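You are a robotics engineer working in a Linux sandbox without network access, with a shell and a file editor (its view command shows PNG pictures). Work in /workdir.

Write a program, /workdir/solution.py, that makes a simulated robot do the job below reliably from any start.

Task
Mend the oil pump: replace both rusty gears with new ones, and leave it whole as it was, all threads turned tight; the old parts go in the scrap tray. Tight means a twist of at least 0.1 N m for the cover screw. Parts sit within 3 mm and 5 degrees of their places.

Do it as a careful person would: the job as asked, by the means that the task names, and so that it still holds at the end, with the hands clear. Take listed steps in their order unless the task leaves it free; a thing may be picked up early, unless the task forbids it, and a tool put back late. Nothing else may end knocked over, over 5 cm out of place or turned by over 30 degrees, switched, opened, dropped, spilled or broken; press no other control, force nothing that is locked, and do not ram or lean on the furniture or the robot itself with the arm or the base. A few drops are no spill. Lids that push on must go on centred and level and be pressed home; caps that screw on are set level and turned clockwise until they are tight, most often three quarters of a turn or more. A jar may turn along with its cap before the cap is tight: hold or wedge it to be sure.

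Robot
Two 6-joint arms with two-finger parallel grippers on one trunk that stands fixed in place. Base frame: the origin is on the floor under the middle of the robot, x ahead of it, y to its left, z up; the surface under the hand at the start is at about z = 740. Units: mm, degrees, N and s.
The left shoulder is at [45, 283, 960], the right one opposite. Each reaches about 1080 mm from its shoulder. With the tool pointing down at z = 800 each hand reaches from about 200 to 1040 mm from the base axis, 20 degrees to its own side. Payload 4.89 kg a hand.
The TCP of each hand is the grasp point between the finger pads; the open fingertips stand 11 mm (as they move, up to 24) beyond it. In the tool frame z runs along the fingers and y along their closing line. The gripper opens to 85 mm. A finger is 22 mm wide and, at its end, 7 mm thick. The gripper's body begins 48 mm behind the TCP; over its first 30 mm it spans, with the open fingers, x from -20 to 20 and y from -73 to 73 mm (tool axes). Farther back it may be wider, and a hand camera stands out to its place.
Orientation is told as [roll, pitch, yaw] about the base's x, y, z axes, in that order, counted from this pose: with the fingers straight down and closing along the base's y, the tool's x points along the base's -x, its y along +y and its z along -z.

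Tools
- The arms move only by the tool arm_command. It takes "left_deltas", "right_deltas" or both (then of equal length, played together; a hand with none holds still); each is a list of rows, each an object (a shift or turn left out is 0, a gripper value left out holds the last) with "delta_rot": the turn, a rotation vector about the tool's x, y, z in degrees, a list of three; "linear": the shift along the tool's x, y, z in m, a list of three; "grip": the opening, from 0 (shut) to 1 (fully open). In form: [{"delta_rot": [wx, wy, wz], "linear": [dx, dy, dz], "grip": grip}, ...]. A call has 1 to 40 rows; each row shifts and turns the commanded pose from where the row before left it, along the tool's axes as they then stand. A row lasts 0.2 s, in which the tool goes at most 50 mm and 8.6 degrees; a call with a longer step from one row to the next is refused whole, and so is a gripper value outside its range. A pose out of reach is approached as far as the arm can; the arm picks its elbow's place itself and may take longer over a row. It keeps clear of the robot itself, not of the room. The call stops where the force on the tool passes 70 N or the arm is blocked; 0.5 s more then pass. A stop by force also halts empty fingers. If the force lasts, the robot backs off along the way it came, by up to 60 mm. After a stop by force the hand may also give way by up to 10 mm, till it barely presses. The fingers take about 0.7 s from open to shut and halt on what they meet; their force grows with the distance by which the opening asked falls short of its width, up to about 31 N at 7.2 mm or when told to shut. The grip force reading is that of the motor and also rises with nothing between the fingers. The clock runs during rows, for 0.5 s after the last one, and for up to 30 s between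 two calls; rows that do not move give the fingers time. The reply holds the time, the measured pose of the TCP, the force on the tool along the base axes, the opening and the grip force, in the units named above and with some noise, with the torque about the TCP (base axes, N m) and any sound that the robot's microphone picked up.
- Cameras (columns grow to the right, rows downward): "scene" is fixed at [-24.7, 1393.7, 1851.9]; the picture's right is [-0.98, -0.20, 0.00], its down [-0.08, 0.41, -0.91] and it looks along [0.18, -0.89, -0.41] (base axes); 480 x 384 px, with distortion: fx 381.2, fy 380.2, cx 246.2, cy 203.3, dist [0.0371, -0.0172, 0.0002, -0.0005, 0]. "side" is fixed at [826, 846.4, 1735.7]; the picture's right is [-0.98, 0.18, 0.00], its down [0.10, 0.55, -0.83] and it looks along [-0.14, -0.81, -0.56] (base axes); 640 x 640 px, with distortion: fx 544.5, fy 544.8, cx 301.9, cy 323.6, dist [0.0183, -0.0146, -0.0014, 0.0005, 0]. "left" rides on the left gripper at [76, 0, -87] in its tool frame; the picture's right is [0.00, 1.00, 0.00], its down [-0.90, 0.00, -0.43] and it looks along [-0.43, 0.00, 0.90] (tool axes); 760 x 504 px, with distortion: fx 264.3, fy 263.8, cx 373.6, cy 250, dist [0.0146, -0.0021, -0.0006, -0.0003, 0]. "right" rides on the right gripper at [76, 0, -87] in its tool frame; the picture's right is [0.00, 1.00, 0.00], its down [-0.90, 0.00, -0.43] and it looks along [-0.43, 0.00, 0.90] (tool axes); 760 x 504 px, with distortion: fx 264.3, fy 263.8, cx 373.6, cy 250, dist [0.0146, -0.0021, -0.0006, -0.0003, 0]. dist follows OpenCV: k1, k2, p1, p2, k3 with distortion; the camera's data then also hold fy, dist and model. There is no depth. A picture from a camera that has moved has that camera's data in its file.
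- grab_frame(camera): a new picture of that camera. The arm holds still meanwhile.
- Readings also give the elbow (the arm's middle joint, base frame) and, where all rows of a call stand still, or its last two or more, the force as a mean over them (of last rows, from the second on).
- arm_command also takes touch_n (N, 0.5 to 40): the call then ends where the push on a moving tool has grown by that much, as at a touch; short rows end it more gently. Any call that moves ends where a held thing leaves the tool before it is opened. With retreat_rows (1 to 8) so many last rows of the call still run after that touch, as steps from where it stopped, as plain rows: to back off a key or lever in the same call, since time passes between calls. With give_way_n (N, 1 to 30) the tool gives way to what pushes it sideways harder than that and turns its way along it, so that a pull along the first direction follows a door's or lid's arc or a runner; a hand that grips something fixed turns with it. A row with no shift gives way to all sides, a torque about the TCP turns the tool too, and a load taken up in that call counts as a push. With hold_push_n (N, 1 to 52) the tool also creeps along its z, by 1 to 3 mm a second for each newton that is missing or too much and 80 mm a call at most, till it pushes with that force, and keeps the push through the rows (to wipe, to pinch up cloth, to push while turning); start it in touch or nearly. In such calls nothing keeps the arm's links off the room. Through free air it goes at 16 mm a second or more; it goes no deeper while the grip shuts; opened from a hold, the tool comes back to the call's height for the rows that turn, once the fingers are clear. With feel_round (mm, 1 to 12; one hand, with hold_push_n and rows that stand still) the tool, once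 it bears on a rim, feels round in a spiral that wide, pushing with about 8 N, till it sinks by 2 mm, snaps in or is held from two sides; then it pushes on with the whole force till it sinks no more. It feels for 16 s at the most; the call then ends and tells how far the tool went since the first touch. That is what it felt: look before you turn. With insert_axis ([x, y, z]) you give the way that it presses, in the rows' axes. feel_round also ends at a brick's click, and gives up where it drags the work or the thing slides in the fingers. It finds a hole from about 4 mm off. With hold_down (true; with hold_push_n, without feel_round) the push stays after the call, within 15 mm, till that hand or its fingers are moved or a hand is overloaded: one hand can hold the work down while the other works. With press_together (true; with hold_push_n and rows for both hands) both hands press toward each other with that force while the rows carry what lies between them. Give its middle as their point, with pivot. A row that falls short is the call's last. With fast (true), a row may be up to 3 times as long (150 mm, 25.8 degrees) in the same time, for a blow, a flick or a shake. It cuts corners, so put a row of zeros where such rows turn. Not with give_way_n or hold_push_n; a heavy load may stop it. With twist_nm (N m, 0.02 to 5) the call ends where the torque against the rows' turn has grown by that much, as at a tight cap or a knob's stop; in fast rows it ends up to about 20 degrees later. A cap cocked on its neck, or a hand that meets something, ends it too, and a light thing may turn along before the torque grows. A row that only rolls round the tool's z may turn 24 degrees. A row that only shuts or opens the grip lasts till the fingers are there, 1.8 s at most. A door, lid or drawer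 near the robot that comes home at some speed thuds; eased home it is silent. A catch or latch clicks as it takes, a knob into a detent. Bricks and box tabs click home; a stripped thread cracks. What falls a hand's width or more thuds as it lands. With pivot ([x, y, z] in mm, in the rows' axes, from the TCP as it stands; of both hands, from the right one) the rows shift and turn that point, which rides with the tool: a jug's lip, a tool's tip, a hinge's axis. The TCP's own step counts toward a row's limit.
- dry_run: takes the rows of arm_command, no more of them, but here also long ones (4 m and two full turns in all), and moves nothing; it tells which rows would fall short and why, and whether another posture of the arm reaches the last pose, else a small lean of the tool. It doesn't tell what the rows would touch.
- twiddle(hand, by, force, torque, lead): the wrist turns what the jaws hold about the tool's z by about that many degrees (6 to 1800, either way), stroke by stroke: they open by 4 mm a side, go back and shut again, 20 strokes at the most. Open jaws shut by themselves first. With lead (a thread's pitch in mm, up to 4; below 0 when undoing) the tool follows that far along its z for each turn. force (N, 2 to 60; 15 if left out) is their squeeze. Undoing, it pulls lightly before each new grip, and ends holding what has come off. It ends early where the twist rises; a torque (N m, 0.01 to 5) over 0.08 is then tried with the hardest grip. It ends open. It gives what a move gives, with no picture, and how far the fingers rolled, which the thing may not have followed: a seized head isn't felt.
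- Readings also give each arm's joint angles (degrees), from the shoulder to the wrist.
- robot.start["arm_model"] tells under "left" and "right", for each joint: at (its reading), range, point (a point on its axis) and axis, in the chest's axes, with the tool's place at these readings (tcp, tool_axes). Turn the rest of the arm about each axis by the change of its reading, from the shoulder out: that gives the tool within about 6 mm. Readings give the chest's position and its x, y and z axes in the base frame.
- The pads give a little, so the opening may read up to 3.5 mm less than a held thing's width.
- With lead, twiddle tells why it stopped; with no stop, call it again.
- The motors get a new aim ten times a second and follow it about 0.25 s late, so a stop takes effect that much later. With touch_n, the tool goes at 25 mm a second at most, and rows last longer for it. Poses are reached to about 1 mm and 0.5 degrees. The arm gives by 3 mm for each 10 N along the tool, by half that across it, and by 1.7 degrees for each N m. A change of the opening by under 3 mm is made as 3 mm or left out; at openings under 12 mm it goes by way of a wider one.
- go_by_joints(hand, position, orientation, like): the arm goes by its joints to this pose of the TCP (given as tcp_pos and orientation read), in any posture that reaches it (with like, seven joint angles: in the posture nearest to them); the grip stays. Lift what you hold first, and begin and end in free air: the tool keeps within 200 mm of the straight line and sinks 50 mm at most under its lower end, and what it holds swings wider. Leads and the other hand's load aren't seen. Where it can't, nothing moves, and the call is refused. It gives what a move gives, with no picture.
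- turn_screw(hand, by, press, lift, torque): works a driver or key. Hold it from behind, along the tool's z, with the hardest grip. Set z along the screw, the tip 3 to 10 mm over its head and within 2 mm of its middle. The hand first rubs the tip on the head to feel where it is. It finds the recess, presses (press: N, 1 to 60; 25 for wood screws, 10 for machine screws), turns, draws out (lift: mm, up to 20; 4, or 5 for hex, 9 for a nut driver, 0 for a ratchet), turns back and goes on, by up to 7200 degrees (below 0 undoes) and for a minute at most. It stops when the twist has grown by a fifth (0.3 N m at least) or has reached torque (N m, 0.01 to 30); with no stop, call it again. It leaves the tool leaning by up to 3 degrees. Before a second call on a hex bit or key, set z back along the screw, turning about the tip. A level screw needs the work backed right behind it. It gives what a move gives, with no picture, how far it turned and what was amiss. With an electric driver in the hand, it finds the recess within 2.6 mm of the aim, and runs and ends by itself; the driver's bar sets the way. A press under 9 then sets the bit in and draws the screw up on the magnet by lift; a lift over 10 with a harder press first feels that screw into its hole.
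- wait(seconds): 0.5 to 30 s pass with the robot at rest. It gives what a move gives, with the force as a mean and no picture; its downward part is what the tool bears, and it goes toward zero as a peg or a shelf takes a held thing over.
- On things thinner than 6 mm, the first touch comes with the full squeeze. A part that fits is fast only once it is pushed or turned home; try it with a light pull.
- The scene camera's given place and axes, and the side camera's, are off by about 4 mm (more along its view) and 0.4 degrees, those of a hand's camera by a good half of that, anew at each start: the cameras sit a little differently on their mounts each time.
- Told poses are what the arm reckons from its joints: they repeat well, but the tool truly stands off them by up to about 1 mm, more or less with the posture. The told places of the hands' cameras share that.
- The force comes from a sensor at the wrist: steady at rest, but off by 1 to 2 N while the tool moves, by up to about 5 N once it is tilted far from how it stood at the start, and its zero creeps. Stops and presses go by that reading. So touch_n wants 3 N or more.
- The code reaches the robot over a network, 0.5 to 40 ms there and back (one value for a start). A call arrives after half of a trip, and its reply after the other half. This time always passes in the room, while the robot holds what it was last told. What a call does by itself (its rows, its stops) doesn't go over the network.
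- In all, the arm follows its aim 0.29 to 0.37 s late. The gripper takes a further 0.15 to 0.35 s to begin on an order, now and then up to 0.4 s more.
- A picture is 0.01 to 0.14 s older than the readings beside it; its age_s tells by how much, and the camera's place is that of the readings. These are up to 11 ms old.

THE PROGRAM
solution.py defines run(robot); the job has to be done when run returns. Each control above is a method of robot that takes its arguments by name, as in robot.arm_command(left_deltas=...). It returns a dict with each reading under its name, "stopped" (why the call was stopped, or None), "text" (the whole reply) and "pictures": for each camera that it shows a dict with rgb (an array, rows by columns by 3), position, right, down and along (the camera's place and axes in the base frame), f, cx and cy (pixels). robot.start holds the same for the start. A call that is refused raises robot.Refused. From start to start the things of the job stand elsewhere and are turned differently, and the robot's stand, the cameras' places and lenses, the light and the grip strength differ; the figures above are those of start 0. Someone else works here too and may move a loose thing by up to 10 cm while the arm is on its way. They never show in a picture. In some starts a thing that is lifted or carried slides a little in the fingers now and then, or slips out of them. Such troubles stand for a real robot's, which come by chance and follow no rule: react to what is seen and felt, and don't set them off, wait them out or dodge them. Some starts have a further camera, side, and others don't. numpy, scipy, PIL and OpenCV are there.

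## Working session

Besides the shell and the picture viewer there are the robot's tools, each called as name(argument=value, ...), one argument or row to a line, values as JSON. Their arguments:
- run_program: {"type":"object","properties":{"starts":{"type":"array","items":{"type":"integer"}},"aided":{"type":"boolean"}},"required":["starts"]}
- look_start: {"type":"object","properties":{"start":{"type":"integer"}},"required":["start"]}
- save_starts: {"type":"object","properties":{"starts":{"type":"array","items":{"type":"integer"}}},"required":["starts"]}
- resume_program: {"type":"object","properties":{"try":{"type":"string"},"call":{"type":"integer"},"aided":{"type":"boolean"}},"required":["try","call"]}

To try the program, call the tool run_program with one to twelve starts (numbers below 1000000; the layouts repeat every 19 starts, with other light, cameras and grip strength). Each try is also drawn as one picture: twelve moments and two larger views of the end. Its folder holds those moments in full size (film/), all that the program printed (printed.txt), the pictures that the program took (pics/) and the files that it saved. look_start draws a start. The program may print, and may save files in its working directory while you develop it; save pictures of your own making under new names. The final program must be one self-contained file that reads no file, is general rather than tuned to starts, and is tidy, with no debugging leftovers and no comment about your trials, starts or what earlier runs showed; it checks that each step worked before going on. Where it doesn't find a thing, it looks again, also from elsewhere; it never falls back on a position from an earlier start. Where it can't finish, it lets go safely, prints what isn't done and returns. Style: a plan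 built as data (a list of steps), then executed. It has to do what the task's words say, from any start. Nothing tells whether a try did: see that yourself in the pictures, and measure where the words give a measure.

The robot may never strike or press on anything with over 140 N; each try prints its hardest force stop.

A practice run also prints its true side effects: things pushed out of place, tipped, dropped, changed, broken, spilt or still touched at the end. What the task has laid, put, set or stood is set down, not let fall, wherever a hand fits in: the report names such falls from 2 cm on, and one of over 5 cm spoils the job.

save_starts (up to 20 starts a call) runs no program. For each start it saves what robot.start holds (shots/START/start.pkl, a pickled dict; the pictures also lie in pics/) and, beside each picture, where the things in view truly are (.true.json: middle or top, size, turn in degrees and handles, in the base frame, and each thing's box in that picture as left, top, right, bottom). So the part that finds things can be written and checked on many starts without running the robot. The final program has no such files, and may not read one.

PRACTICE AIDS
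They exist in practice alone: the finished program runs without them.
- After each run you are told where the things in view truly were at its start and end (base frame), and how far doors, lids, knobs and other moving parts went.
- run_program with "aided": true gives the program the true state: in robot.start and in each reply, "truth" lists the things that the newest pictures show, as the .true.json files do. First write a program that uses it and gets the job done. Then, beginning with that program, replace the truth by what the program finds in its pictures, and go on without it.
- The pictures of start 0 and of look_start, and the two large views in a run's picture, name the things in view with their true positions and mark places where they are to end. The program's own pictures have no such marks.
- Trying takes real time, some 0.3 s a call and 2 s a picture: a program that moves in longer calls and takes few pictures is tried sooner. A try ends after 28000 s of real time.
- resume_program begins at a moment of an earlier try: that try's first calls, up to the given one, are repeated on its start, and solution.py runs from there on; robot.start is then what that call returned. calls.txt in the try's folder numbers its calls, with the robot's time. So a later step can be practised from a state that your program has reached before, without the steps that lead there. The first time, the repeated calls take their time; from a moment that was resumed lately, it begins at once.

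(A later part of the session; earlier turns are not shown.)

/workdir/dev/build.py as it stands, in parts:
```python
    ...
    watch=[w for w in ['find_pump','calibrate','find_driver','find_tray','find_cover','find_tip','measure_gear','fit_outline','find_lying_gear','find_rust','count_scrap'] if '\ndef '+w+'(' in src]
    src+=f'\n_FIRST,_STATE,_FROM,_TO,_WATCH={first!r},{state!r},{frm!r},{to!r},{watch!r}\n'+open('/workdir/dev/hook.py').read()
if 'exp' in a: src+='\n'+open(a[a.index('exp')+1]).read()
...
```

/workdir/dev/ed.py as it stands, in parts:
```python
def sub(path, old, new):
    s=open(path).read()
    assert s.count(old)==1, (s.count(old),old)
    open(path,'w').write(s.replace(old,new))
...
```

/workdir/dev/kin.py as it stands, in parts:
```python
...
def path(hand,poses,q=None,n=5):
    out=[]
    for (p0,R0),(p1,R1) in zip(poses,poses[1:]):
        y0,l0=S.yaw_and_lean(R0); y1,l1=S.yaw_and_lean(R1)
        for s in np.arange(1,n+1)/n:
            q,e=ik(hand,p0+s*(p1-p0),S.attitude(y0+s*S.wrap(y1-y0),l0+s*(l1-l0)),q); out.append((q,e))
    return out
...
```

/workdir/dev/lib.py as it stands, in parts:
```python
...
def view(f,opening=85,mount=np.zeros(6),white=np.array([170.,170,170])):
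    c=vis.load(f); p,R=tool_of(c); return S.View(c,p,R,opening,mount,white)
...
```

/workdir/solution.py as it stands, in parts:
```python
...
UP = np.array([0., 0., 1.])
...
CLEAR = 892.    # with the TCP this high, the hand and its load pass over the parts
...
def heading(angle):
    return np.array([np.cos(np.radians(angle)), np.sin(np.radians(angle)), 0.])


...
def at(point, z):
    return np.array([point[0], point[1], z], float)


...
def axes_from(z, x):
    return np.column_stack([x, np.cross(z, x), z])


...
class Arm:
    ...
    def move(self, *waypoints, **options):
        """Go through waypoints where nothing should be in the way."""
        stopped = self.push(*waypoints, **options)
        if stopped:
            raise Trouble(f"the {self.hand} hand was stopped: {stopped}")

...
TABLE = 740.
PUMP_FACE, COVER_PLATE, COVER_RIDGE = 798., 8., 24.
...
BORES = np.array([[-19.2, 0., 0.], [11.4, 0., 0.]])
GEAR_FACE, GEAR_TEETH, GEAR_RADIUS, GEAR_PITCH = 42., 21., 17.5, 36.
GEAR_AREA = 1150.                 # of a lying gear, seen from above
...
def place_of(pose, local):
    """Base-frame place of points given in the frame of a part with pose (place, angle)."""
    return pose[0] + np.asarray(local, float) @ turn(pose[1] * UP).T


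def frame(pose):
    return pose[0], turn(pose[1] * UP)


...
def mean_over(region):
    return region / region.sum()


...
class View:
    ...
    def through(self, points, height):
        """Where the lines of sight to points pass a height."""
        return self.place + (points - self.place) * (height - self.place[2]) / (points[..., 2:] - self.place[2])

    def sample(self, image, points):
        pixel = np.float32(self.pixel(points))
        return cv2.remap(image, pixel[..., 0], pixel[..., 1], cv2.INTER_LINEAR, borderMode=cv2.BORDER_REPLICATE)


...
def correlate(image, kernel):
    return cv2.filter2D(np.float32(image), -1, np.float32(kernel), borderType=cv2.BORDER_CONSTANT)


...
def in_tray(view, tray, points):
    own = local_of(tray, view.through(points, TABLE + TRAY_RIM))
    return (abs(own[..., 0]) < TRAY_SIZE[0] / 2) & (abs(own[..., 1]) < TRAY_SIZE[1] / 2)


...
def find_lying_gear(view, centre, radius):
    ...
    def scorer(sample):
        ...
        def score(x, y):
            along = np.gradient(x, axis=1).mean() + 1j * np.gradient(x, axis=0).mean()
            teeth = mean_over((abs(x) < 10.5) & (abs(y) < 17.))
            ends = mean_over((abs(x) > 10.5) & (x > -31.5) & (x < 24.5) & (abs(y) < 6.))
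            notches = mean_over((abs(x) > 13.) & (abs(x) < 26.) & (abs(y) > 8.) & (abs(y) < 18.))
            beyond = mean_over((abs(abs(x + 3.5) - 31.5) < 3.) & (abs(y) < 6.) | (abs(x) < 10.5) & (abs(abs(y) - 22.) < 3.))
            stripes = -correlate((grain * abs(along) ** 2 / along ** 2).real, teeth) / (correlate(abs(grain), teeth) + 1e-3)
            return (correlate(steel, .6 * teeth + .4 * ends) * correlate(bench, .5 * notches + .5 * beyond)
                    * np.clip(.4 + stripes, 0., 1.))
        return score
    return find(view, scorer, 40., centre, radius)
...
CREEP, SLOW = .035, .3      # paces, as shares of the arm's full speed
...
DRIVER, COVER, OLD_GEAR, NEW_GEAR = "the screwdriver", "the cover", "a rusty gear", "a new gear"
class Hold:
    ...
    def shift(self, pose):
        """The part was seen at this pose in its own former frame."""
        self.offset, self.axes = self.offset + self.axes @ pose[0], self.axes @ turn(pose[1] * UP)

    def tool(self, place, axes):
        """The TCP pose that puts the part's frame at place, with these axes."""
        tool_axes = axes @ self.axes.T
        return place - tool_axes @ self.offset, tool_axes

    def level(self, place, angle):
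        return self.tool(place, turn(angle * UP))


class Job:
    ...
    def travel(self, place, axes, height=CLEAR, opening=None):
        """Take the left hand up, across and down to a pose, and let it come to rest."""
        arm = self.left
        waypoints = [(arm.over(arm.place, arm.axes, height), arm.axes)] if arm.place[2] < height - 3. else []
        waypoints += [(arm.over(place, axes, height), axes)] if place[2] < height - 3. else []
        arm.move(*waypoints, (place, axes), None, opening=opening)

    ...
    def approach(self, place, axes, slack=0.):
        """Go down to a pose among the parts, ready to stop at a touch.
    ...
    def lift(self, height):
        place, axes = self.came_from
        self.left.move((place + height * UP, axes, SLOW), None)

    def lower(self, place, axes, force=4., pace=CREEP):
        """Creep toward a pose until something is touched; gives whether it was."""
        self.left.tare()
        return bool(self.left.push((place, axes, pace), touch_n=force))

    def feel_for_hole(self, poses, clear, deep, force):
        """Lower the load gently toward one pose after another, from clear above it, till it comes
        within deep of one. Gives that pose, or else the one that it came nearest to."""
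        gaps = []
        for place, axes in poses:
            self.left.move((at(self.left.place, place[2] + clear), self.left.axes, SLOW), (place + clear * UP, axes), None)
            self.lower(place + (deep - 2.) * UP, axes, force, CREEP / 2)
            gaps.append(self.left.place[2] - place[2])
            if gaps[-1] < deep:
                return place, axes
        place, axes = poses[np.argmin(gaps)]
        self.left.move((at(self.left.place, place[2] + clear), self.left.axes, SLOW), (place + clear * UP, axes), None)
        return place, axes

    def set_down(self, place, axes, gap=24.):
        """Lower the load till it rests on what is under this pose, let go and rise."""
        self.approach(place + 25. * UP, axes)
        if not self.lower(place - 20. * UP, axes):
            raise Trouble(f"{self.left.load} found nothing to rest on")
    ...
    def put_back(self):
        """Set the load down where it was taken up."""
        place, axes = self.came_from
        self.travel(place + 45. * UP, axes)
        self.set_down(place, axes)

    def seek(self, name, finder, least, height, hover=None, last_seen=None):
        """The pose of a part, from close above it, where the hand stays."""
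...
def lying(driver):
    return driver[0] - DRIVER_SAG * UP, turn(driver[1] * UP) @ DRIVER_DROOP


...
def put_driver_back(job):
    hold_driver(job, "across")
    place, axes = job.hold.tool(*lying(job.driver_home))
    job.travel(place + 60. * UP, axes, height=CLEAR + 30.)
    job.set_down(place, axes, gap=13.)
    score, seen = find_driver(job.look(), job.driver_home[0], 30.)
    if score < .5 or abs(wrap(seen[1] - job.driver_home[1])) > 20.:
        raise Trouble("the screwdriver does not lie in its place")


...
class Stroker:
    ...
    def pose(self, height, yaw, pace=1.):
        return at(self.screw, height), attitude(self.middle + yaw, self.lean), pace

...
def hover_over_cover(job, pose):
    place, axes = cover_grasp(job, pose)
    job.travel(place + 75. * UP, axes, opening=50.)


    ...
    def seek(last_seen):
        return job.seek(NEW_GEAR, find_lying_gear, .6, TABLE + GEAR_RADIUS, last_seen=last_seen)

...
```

```bash
cd /workdir && sed -n '421,$p' src/c_job.py
```

```text
    if job.lower(ridge - 15. * UP - axes @ job.tip, axes, 3.):
        job.tip[2] += (job.left.point(job.tip)[2] - ridge[2]) / -job.left.axes[2, 2]
        job.left.move((ridge + 3. * UP, axes), None, offset=job.tip)
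        score, point = find_tip(job.look(), job.left.point(job.tip), 12.)
        if score > .4:
            job.tip = job.left.axes.T @ (point - job.left.place)
            if np.linalg.norm(job.tip[:2]) < 5. and 62. < job.tip[2] < 79.:
                return
    free_left_hand(job)
    raise Trouble("the screwdriver does not sit straight in the hand")


def set_driver_on_screw(job, index, way):
    hold_driver(job, "along")
    measure_tip(job)
    stroker = Stroker(job, index, way)
    stroker.come()
    return stroker


def undo_screw(job, index):
    stroker = set_driver_on_screw(job, index, Stroker.OUT)
    while not stroker.stalled and (stroker.advance(1) > .35 or stroker.height < FREE - .8):
        if stroker.stroke():        # it binds: a little way in again frees it
            stroker.reverse()
            stroker.stroke()
            stroker.reverse()
    stroker.leave()
    if stroker.height < SEATED + 2.:
        raise Trouble("the screw does not come out")


def start_screw(job, index):
    stroker = set_driver_on_screw(job, index, Stroker.IN)
    while stroker.height > FREE - 1.6 and not stroker.stroke():
        if stroker.stalled:
            raise Trouble("the screw does not take its thread")
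    stroker.leave()


def tighten_screw(job, index):
    stroker = set_driver_on_screw(job, index, Stroker.IN)
    while not (stroker.stroke() and stroker.is_tight()):
        if stroker.stalled:
            raise Trouble("the screw does not go in")
    stroker.leave()
    if abs(stroker.height - SEATED) > 1.5:
        raise Trouble("the screw is not home")


# ----------------------------------------------------------------- the cover

def cover_grasp(job, pose):
    return job.left.grasp(place_of(pose, [-2., 0., 1.5]), pose[1])


def hover_over_cover(job, pose):
    place, axes = cover_grasp(job, pose)
    job.travel(place + 75. * UP, axes, opening=50.)


def cover_seat(job):
    return job.pump[0] + COVER_PLATE * UP, job.pump[1]


def is_seated(job, cover):
    return apart(cover[0], job.pump[0]) < 3. and abs(wrap(cover[1] - job.pump[1])) < 5.


def cover_on_pump(job):
    """The cover's pose if it lies on the pump, in its seat or askew; else None."""
    seat = cover_seat(job)
    hover_over_cover(job, seat)
    score, cover = find_pump(job.look(), at(seat[0], SCREW_TOP), 40.)
    if score < .3 or any(seated_gear(job.view, face) for face in place_of(job.pump, BORES)):
        return None
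    return seat if is_seated(job, cover) else (at(cover[0], seat[0][2]), cover[1])


def find_the_cover(job):
    job.cover = job.seek(COVER, find_cover, .4, TABLE + COVER_PLATE, lambda pose: hover_over_cover(job, pose), job.cover)


def lift_cover(job, pose):
    place, axes = cover_grasp(job, pose)
    job.travel(place + 45. * UP, axes, opening=50.)
    job.pick(COVER, (21., 28.), frame(pose), place, axes, slack=22.)
    if job.left.push((job.left.place + 12. * UP, axes, 1.5 * CREEP), touch_n=8.):
        job.left.open(50.)
        raise Trouble("the cover is stuck", back_to=None if job.cover else "undo screw 1")
    job.lift(30.)


def take_cover_off(job):
    if not (job.left.load or job.right.load):
        pick_up_driver(job)
    free_left_hand(job)
    cover = None if job.left.load else cover_on_pump(job)
    if cover or job.left.load:
        spot = job.free_spot((112., 88.)) + COVER_PLATE * UP, job.pump[1]
        if cover:
            lift_cover(job, cover)
        job.cover = spot
        place, axes = job.hold.level(*spot)
        job.travel(place + 60. * UP, axes)
        job.set_down(place, axes)
    find_the_cover(job)


def put_cover_on(job):
    seat, angle = cover_seat(job)
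    if job.left.load != COVER:
        take_cover_off(job)
        lift_cover(job, job.cover)
    place, axes = job.hold.level(seat, angle)
    job.travel(place + 32. * UP, axes)
    job.hold.shift(fit_outline(job.look(job.hold), COVER_OUTLINE, (ORIGIN, 0.))[0])
    place, axes = job.feel_for_hole([job.hold.level(seat + aside, angle) for aside in ring(1.2, 6)], 27., 8., 4.)
    job.lower(place - 6. * UP, axes, 8.)
    if job.left.place[2] > place[2] + 6.:
        job.put_back()
        raise Trouble("the cover did not go on")
    job.left.open(50.)
    job.screws[:, 2] = FREE
    cover = cover_on_pump(job)
    if not (cover and is_seated(job, cover)):
        raise Trouble("the cover is not in its seat")


# ----------------------------------------------------------------- the gears

def fish_up(job, name, gear):
    """Take up a fallen gear from above, by whichever two sides the fingers get down to."""
    tips, foot = np.array([0., 0., Arm.FINGER]), gear[0] + (2. - GEAR_RADIUS) * UP
    for yaw, opening in ((0., 56.), (90., 74.), (45., 70.), (-45., 70.)):
        axes = job.left.lean_to_reach(foot, tips, job.pump[1] + 90. + wrap(gear[1] + yaw - job.pump[1] - 90., 180.))
        place = foot - axes @ tips
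        job.travel(place + 65. * UP, axes, opening=opening)
        try:
            job.pick(name, (9., 60.), frame(gear), place, axes, slack=22.)
            return job.lift(60.)
        except Trouble as trouble:
            print(f"{name}: {trouble}")
    raise Trouble(f"{name} could not be taken up")


def find_the_tray(job, hover=None):
    def finder(view, centre, radius):
        score, (place, angle) = find_tray(view, centre, radius)
        return score, (place, job.pump[1] + wrap(angle - job.pump[1], 180.))

    job.tray = job.seek("the scrap tray", finder, .5, TABLE + TRAY_RIM, hover, job.tray)


def count_scrap(job):
    find_the_tray(job)
    step = 1.5
    grid = level_grid(at(job.tray[0], TABLE + TRAY_FLOOR + GEAR_RADIUS), 100., step)
    return round(np.sum(job.view.sample(job.view.rust, grid) * in_tray(job.view, job.tray, grid)) * step ** 2 / GEAR_AREA)


def find_stray_gear(job, filled):
    """A rusty gear that lies neither in the tray nor in one of the filled bores."""
    def finder(view, centre, radius):
        def usable(grid):
            aside = [np.linalg.norm(view.through(grid, PUMP_FACE) - face, axis=-1) > GEAR_RADIUS + 2. for face in filled]
            return np.all([~in_tray(view, job.tray, grid), local_of(job.pump, grid)[..., 1] < 120.] + aside, 0)

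        score, gear = find_rust(view, centre, radius, usable)
        above = view.through(gear[0], PUMP_FACE + GEAR_RADIUS)
        if depth_in(COVER_SHAPE, *local_of(job.pump, above)[:2]) > -3.:
            return find_rust(view, above, 40., usable)
        return score, gear

    return job.seek(OLD_GEAR, finder, .45, TABLE + GEAR_RADIUS, last_seen=job.pump)


def pick_up_old_gear(job, index):
    """Take a rusty gear out of its bore, or from where it has fallen, unless that is the tray.
    The hold's frame is the one that is to lie level on the tray's floor."""
    faces = place_of(job.pump, BORES)
    place, axes = job.left.grasp(faces[index] + 1.5 * UP, job.pump[1] + 180.)
    job.travel(place + 55. * UP, axes, opening=26.)
    view = job.look()
    if seated_gear(view, faces[index]):
        leaning = turn(job.pump[1] * UP) @ turn([0., 30., 0.])
        job.pick(OLD_GEAR, (9., 14.), (faces[index] - GEAR_FACE * UP - leaning @ [22., 0., 3.], leaning), place, axes)
        job.left.move((place + 25. * UP, axes, .1))
    elif count_scrap(job) <= index:
        fish_up(job, OLD_GEAR, find_stray_gear(job, [face for face in faces if seated_gear(view, face)]))
        job.hold.shift((-GEAR_RADIUS * UP, 90.))


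def scrap_gear(job, index):
    def laid(tray):
        return job.hold.level(at(place_of(tray, [0., 31. if index else -31., 0.]), TABLE + TRAY_FLOOR), tray[1])

    def hover(tray):
        place, axes = laid(tray)
        job.travel(place + 60. * UP, axes)

    if not job.left.load:
        pick_up_old_gear(job, index)
    if job.left.load:
        find_the_tray(job, hover)
        job.set_down(*laid(job.tray))
    if count_scrap(job) <= index:
        raise Trouble("the rusty gear does not lie in the tray")


def stand_gear_up(job):
    """Lay a fallen gear with its stub toward the robot, take it at a slant, roll it upright and set it down."""
    def seek(last_seen):
        return job.seek(NEW_GEAR, find_lying_gear, .6, TABLE + GEAR_RADIUS, last_seen=last_seen)

    front, gear = job.pump[1] - 90., seek(None)
    spot = job.free_spot((84., 84.), behind=-55.)
    fish_up(job, NEW_GEAR, seek(gear))
    place, axes = job.hold.level(spot + GEAR_RADIUS * UP, front)
    job.travel(place + 60. * UP, axes)
    job.set_down(place, axes)
    gear = seek((spot, front))
    if abs(wrap(gear[1] - front)) > 40.:
        raise Trouble("the gear lies the wrong way round")
    place, axes = job.left.grasp(at(gear[0], TABLE + 2.), gear[1], 50.)
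    job.travel(place + 60. * UP, axes, opening=54.)
    job.pick(NEW_GEAR, (30., 39.), frame(gear), place, axes)
    job.lift(60.)
    place, axes = job.hold.tool(spot + (GEAR_FACE - GEAR_TEETH / 2) * UP, axes_from(heading(front), UP))
    job.travel(place + 60. * UP, axes)
    job.set_down(place, axes)


def pick_up_new_gear(job):
    def grasp(pose):
        return job.left.grasp(pose[0] + 1.5 * UP, bearing(pose[0] - job.left.shoulder) + 212., 30.)

    def hover(pose):
        place, axes = grasp(pose)
        job.travel(place + 50. * UP, axes, opening=40.)

    def seek():
        return job.seek(NEW_GEAR, lambda *where: find_new_gear(*where, job.pump), .5, TABLE + GEAR_FACE, hover)

    try:
        gear = seek()
    except Trouble:
        stand_gear_up(job)
        gear = seek()
    job.pick(NEW_GEAR, (9., 14.), frame(gear), *grasp(gear))
    job.lift(50.)


def insert_gear(job, face, angle, twists):
    angle += GEAR_PITCH * np.round((job.pump[1] - 10. - bearing(-job.hold.axes[0]) - angle) / GEAR_PITCH)
    poses = [job.hold.level(face, angle + twist) for twist in twists]
    poses += [job.hold.level(face + aside, angle) for aside in ring(1.3, 6)[1:]]
    job.travel(poses[0][0] + 50. * UP, poses[0][1])
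    job.approach(poses[0][0] + 31. * UP, poses[0][1])
    place, axes = job.feel_for_hole(poses, GEAR_TEETH + 6., GEAR_TEETH - 4., 4.)
    job.lower(place - 6. * UP, axes, 10.)
    if job.left.place[2] > place[2] + 5.5:
        raise Trouble("the gear did not go in")
    job.left.open(26.)
    job.left.move((place + 50. * UP, axes), None)


def fit_gear(job, index):
    """The second gear goes in with a gap facing the first one's tooth."""
    if job.left.load:
        job.put_back()
    face = place_of(job.pump, BORES[index])
    gear = seated_gear(job.look_at(face, 240.), face)
    if not gear:
        pick_up_new_gear(job)
        insert_gear(job, face, job.pump[1] + index * (GEAR_PITCH / 2 - job.teeth), (0., 5., -5.) if index else (0.,))
        gear = seated_gear(job.look(), face)
    if not gear:
        raise Trouble("the gear does not sit in its bore")
    job.teeth = gear[1] - job.pump[1]


def draw_back(job):
    arm = job.left
    arm.move((arm.over(arm.place, arm.axes, CLEAR + 100.), arm.axes))


# ------------------------------------------------------------------ the plan

PLAN = [
    ("find the pump", find_the_pump),
    ("take up the screwdriver", hold_driver, "along"),
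    *[(f"undo screw {i + 1}", undo_screw, i) for i in range(3)],
    ("take the cover off", take_cover_off),
    ("find the scrap tray", find_the_tray),
    *[(f"scrap rusty gear {i + 1}", scrap_gear, i) for i in range(2)],
    *[(f"fit new gear {i + 1}", fit_gear, i) for i in range(2)],
    ("put the cover on", put_cover_on),
    *[(f"start screw {i + 1}", start_screw, i) for i in range(3)],
    *[(f"tighten screw {i + 1}", tighten_screw, i) for i in range(3)],
    ("put the screwdriver back", put_driver_back),
    ("draw the hands back", draw_back),
]
TRIES = 5


def raise_left_hand(job):
    arm = job.left
    arm.push((arm.over(arm.place, arm.axes, CLEAR + 20.), arm.axes, SLOW), None, loaded=True)


def put_part_back(job):
    if job.left.load not in (DRIVER, None):
        job.put_back()


def loosen_hold(job):
    """Have the screwdriver gripped afresh for the next try."""
    if job.left.load == DRIVER and job.driver_way == "across":
        put_driver_back(job)
    free_left_hand(job)


def put_driver_down(job):
    if DRIVER in (job.left.load, job.right.load):
        put_driver_back(job)


AFTER_TROUBLE = [       # each with the try from which on it is done
    (1, "part the hands", part_hands),
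    (1, "raise the left hand", raise_left_hand),
    (2, "loosen the hold on the screwdriver", loosen_hold),
    (2, "part the hands", part_hands),
    (TRIES, "put the part back", put_part_back),
    (TRIES, "put the screwdriver down", put_driver_down),
    (TRIES, "draw the hands back", draw_back),
]


def do_step(job, what, action, *arguments):
    """Gives the trouble that ended the step, if any."""
    try:
        action(job, *arguments)
    except (Trouble, job.robot.Refused) as trouble:
        print(f"{what}: {trouble}")
        return trouble
    return None


def run(robot):
    job, names = Job(robot), [step[0] for step in PLAN]
    number, tries = 0, [0] * len(PLAN)
    while number < len(PLAN):
        trouble = do_step(job, *PLAN[number])
        if trouble is None:
            number += 1
            continue
        tries[number] += 1
        for first_try, *step in AFTER_TROUBLE:
            if tries[number] >= first_try:
                do_step(job, *step)
        if tries[number] == TRIES:
            print("Not done:", ", ".join(names[number:]))
            return
        number = names.index(getattr(trouble, "back_to", None) or names[number])
    print("The pump is mended.")
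```

```bash
cd /workdir && cp -r src src_v4 && cat dev/ed.py && cat dev/build.py && cat > /tmp/e1.py <<'EOF'
import sys
sys.path.insert(0, '/workdir/dev')
from ed import *
sub(B, '''            beyond = mean_over((abs(abs(x + 3.5) - 31.5) < 3.) & (abs(y) < 6.) | (abs(x) < 10.5) & (abs(abs(y) - 22.) < 3.))
            stripes = -correlate((grain * abs(along) ** 2 / along ** 2).real, teeth) / (correlate(abs(grain), teeth) + 1e-3)
''', '''            beyond = mean_over((abs(abs(x + 3.5) - 31.5) < 3.) & (abs(y) < 6.)
                               | (abs(x) < 10.5) & (abs(abs(y) - 22.) < 3.))
            stripes = (-correlate((grain * abs(along) ** 2 / along ** 2).real, teeth)
                       / (correlate(abs(grain), teeth) + 1e-3))
''')
sub(C, '''        """The part was seen at this pose in its own former frame."""''', '''        """Move the part's frame to this pose, given in that frame."""''')
sub(C, '''        gaps = []
        for place, axes in poses:
            self.left.move((at(self.left.place, place[2] + clear), self.left.axes, SLOW), (place + clear * UP, axes), None)
            self.lower(place + (deep - 2.) * UP, axes, force, CREEP / 2)
            gaps.append(self.left.place[2] - place[2])
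            if gaps[-1] < deep:
                return place, axes
        place, axes = poses[np.argmin(gaps)]
        self.left.move((at(self.left.place, place[2] + clear), self.left.axes, SLOW), (place + clear * UP, axes), None)
        return place, axes

    def set_down(self, place, axes, gap=24.):
        """Lower the load till it rests on what is under this pose, let go and rise."""
        self.approach(place + 25. * UP, axes)
''', '''        arm, gaps = self.left, []

        def hover(place, axes):
            arm.move((at(arm.place, place[2] + clear), arm.axes, SLOW), (place + clear * UP, axes), None)

        for place, axes in poses:
            hover(place, axes)
            self.lower(place + (deep - 2.) * UP, axes, force, CREEP / 2)
            gaps.append(arm.place[2] - place[2])
            if gaps[-1] < deep:
                return place, axes
        best = poses[np.argmin(gaps)]
        hover(*best)
        return best

    def carry_to(self, place, axes, above=60., height=CLEAR, gap=24.):
        """Take the load across and set it down at this pose."""
        self.travel(place + above * UP, axes, height)
        self.set_down(place, axes, gap)

    def set_down(self, place, axes, gap=24.):
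        """Lower the load till it rests on what is under this pose, let go and rise."""
        self.approach(place + 25. * UP, axes)
''')
sub(C, '''        place, axes = self.came_from
        self.travel(place + 45. * UP, axes)
        self.set_down(place, axes)
''', '''        self.carry_to(*self.came_from, above=45.)
''')
sub(C, '''    place, axes = job.hold.tool(*lying(job.driver_home))
    job.travel(place + 60. * UP, axes, height=CLEAR + 30.)
    job.set_down(place, axes, gap=13.)
''', '''    job.carry_to(*job.hold.tool(*lying(job.driver_home)), height=CLEAR + 30., gap=13.)
''')
sub(C, '''        place, axes = job.hold.level(*spot)
        job.travel(place + 60. * UP, axes)
        job.set_down(place, axes)
''', '''        job.carry_to(*job.hold.level(*spot))
''')
sub(C, '''    place, axes = job.hold.level(spot + GEAR_RADIUS * UP, front)
    job.travel(place + 60. * UP, axes)
    job.set_down(place, axes)
''', '''    job.carry_to(*job.hold.level(spot + GEAR_RADIUS * UP, front))
''')
sub(C, '''    place, axes = job.hold.tool(spot + (GEAR_FACE - GEAR_TEETH / 2) * UP, axes_from(heading(front), UP))
    job.travel(place + 60. * UP, axes)
    job.set_down(place, axes)
''', '''    job.carry_to(*job.hold.tool(spot + (GEAR_FACE - GEAR_TEETH / 2) * UP, axes_from(heading(front), UP)))
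''')
sub(C, '''    job.cover = job.seek(COVER, find_cover, .4, TABLE + COVER_PLATE, lambda pose: hover_over_cover(job, pose), job.cover)
''', '''    job.cover = job.seek(COVER, find_cover, .4, TABLE + COVER_PLATE,
                         lambda pose: hover_over_cover(job, pose), job.cover)
''')
sub(C, '''    return round(np.sum(job.view.sample(job.view.rust, grid) * in_tray(job.view, job.tray, grid)) * step ** 2 / GEAR_AREA)
''', '''    area = np.sum(job.view.sample(job.view.rust, grid) * in_tray(job.view, job.tray, grid)) * step ** 2
    return round(area / GEAR_AREA)
''')
sub(C, '''            aside = [np.linalg.norm(view.through(grid, PUMP_FACE) - face, axis=-1) > GEAR_RADIUS + 2. for face in filled]
''', '''            on_face = view.through(grid, PUMP_FACE)
            aside = [np.linalg.norm(on_face - face, axis=-1) > GEAR_RADIUS + 2. for face in filled]
''')
sub(C, '''    if job.left.load:
        job.put_back()
    face = place_of(job.pump, BORES[index])
''', '''    if job.left.load == NEW_GEAR:
        job.put_back()
    face = place_of(job.pump, BORES[index])
''')
EOF
python3 /tmp/e1.py && python3 dev/build.py final && awk 'length>120{print FILENAME": "FNR}' solution.py; wc -l solution.py; python3 -m pyflakes solution.py 2>&1 | head; grep -n -i "truth\|debug\|trial\|open(" solution.py | head -30
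```

```text
def sub(path, old, new):
    s=open(path).read()
    assert s.count(old)==1, (s.count(old),old)
    open(path,'w').write(s.replace(old,new))
def between(path, a, b, new):
    s=open(path).read(); assert s.count(a)==1,(s.count(a),a); i=s.index(a); j=s.index(b,i+1)
    open(path,'w').write(s[:i]+new+s[j:])
A,B,C='/workdir/src/a_core.py','/workdir/src/b_vision.py','/workdir/src/c_job.py'
"""build.py [final] | [from RUN STEP] [to STEP]"""
import sys,glob
src='\n'.join(open(f).read().rstrip('\n')+'\n\n' for f in sorted(glob.glob('/workdir/src/[a-z]_*.py'))).rstrip('\n')+'\n'
a=sys.argv[1:]
if a!=['final']:
    first,state,frm,to=0,'','',''
    if 'from' in a:
        i=a.index('from'); run,frm=a[i+1],a[i+2]
        for l in open(f'/workdir/runs/{run}/states.txt'):
            n,w,s=l.rstrip('\n').split('\t')
            if w==frm or (n==frm and w not in ('part the hands','raise the left hand','loosen the hold on the screwdriver')): first,state,frm=int(n),s,w; break
        print('resume',run,'call',first)
    if 'to' in a: to=a[a.index('to')+1]
    watch=[w for w in ['find_pump','calibrate','find_driver','find_tray','find_cover','find_tip','measure_gear','fit_outline','find_lying_gear','find_rust','count_scrap'] if '\ndef '+w+'(' in src]
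    src+=f'\n_FIRST,_STATE,_FROM,_TO,_WATCH={first!r},{state!r},{frm!r},{to!r},{watch!r}\n'+open('/workdir/dev/hook.py').read()
if 'exp' in a: src+='\n'+open(a[a.index('exp')+1]).read()
open('/workdir/solution.py','w').write(src)
compile(src,'solution.py','exec')

import ast,builtins,symtable
g={}; exec(src,g)
def walk(t):
    for x in t.get_symbols():
        if x.is_global() and x.is_referenced() and x.get_name() not in g and not hasattr(builtins,x.get_name()) and x.get_name()!='_spy': print('UNDEFINED',x.get_name(),'in',t.get_name())
        if t.get_type()=='function' and x.is_local() and x.is_assigned() and not x.is_referenced() and x.get_name()[0]!='_' and not any(x.get_name() in [y.get_name() for y in c.get_symbols()] for c in t.get_children()): print('unused',x.get_name(),'in',t.get_name())
    for c in t.get_children(): walk(c)
walk(symtable.symtable(src,'s','exec'))
T=ast.parse(src); attrs={n.attr for n in ast.walk(T) if isinstance(n,ast.Attribute) and isinstance(n.ctx,ast.Store)}|{n.name for n in ast.walk(T) if isinstance(n,ast.FunctionDef)}|set(dir(g['Arm']))|set(dir(g['Stroker']))
for n in ast.walk(T):
    if isinstance(n,ast.Attribute) and n.attr not in attrs and ast.unparse(n.value).split('.')[-1] in ('job','self','left','right','arm','stroker','hold','view'): print('ATTR?',ast.unparse(n),n.lineno)
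names=[n.id for n in ast.walk(T) if isinstance(n,ast.Name) and isinstance(n.ctx,ast.Load)]+[n.attr for n in ast.walk(T) if isinstance(n,ast.Attribute)]
for n in ast.walk(T):
    if isinstance(n,ast.FunctionDef) and n.name not in names and n.name[0]!='_' and n.name not in('run','note'): print('never used',n.name)
for k in g:
    if k.isupper() and k not in names: print('never used',k)
UNDEFINED i in top
unused reach in calibrate
unused heads in misses
unused on_face in usable
1443 solution.py
python3.13: No module named pyflakes
256:    def open(self, opening):
264:            self.open(opening)
776:        self.left.open(min(self.left.width + gap, 72.))
878:        right.open(40.)
880:        left.open(80.)
910:    job.left.open(55.)
915:        job.left.open(55.)
1170:        job.left.open(50.)
1202:    job.left.open(50.)
1341:    job.left.open(26.)
```

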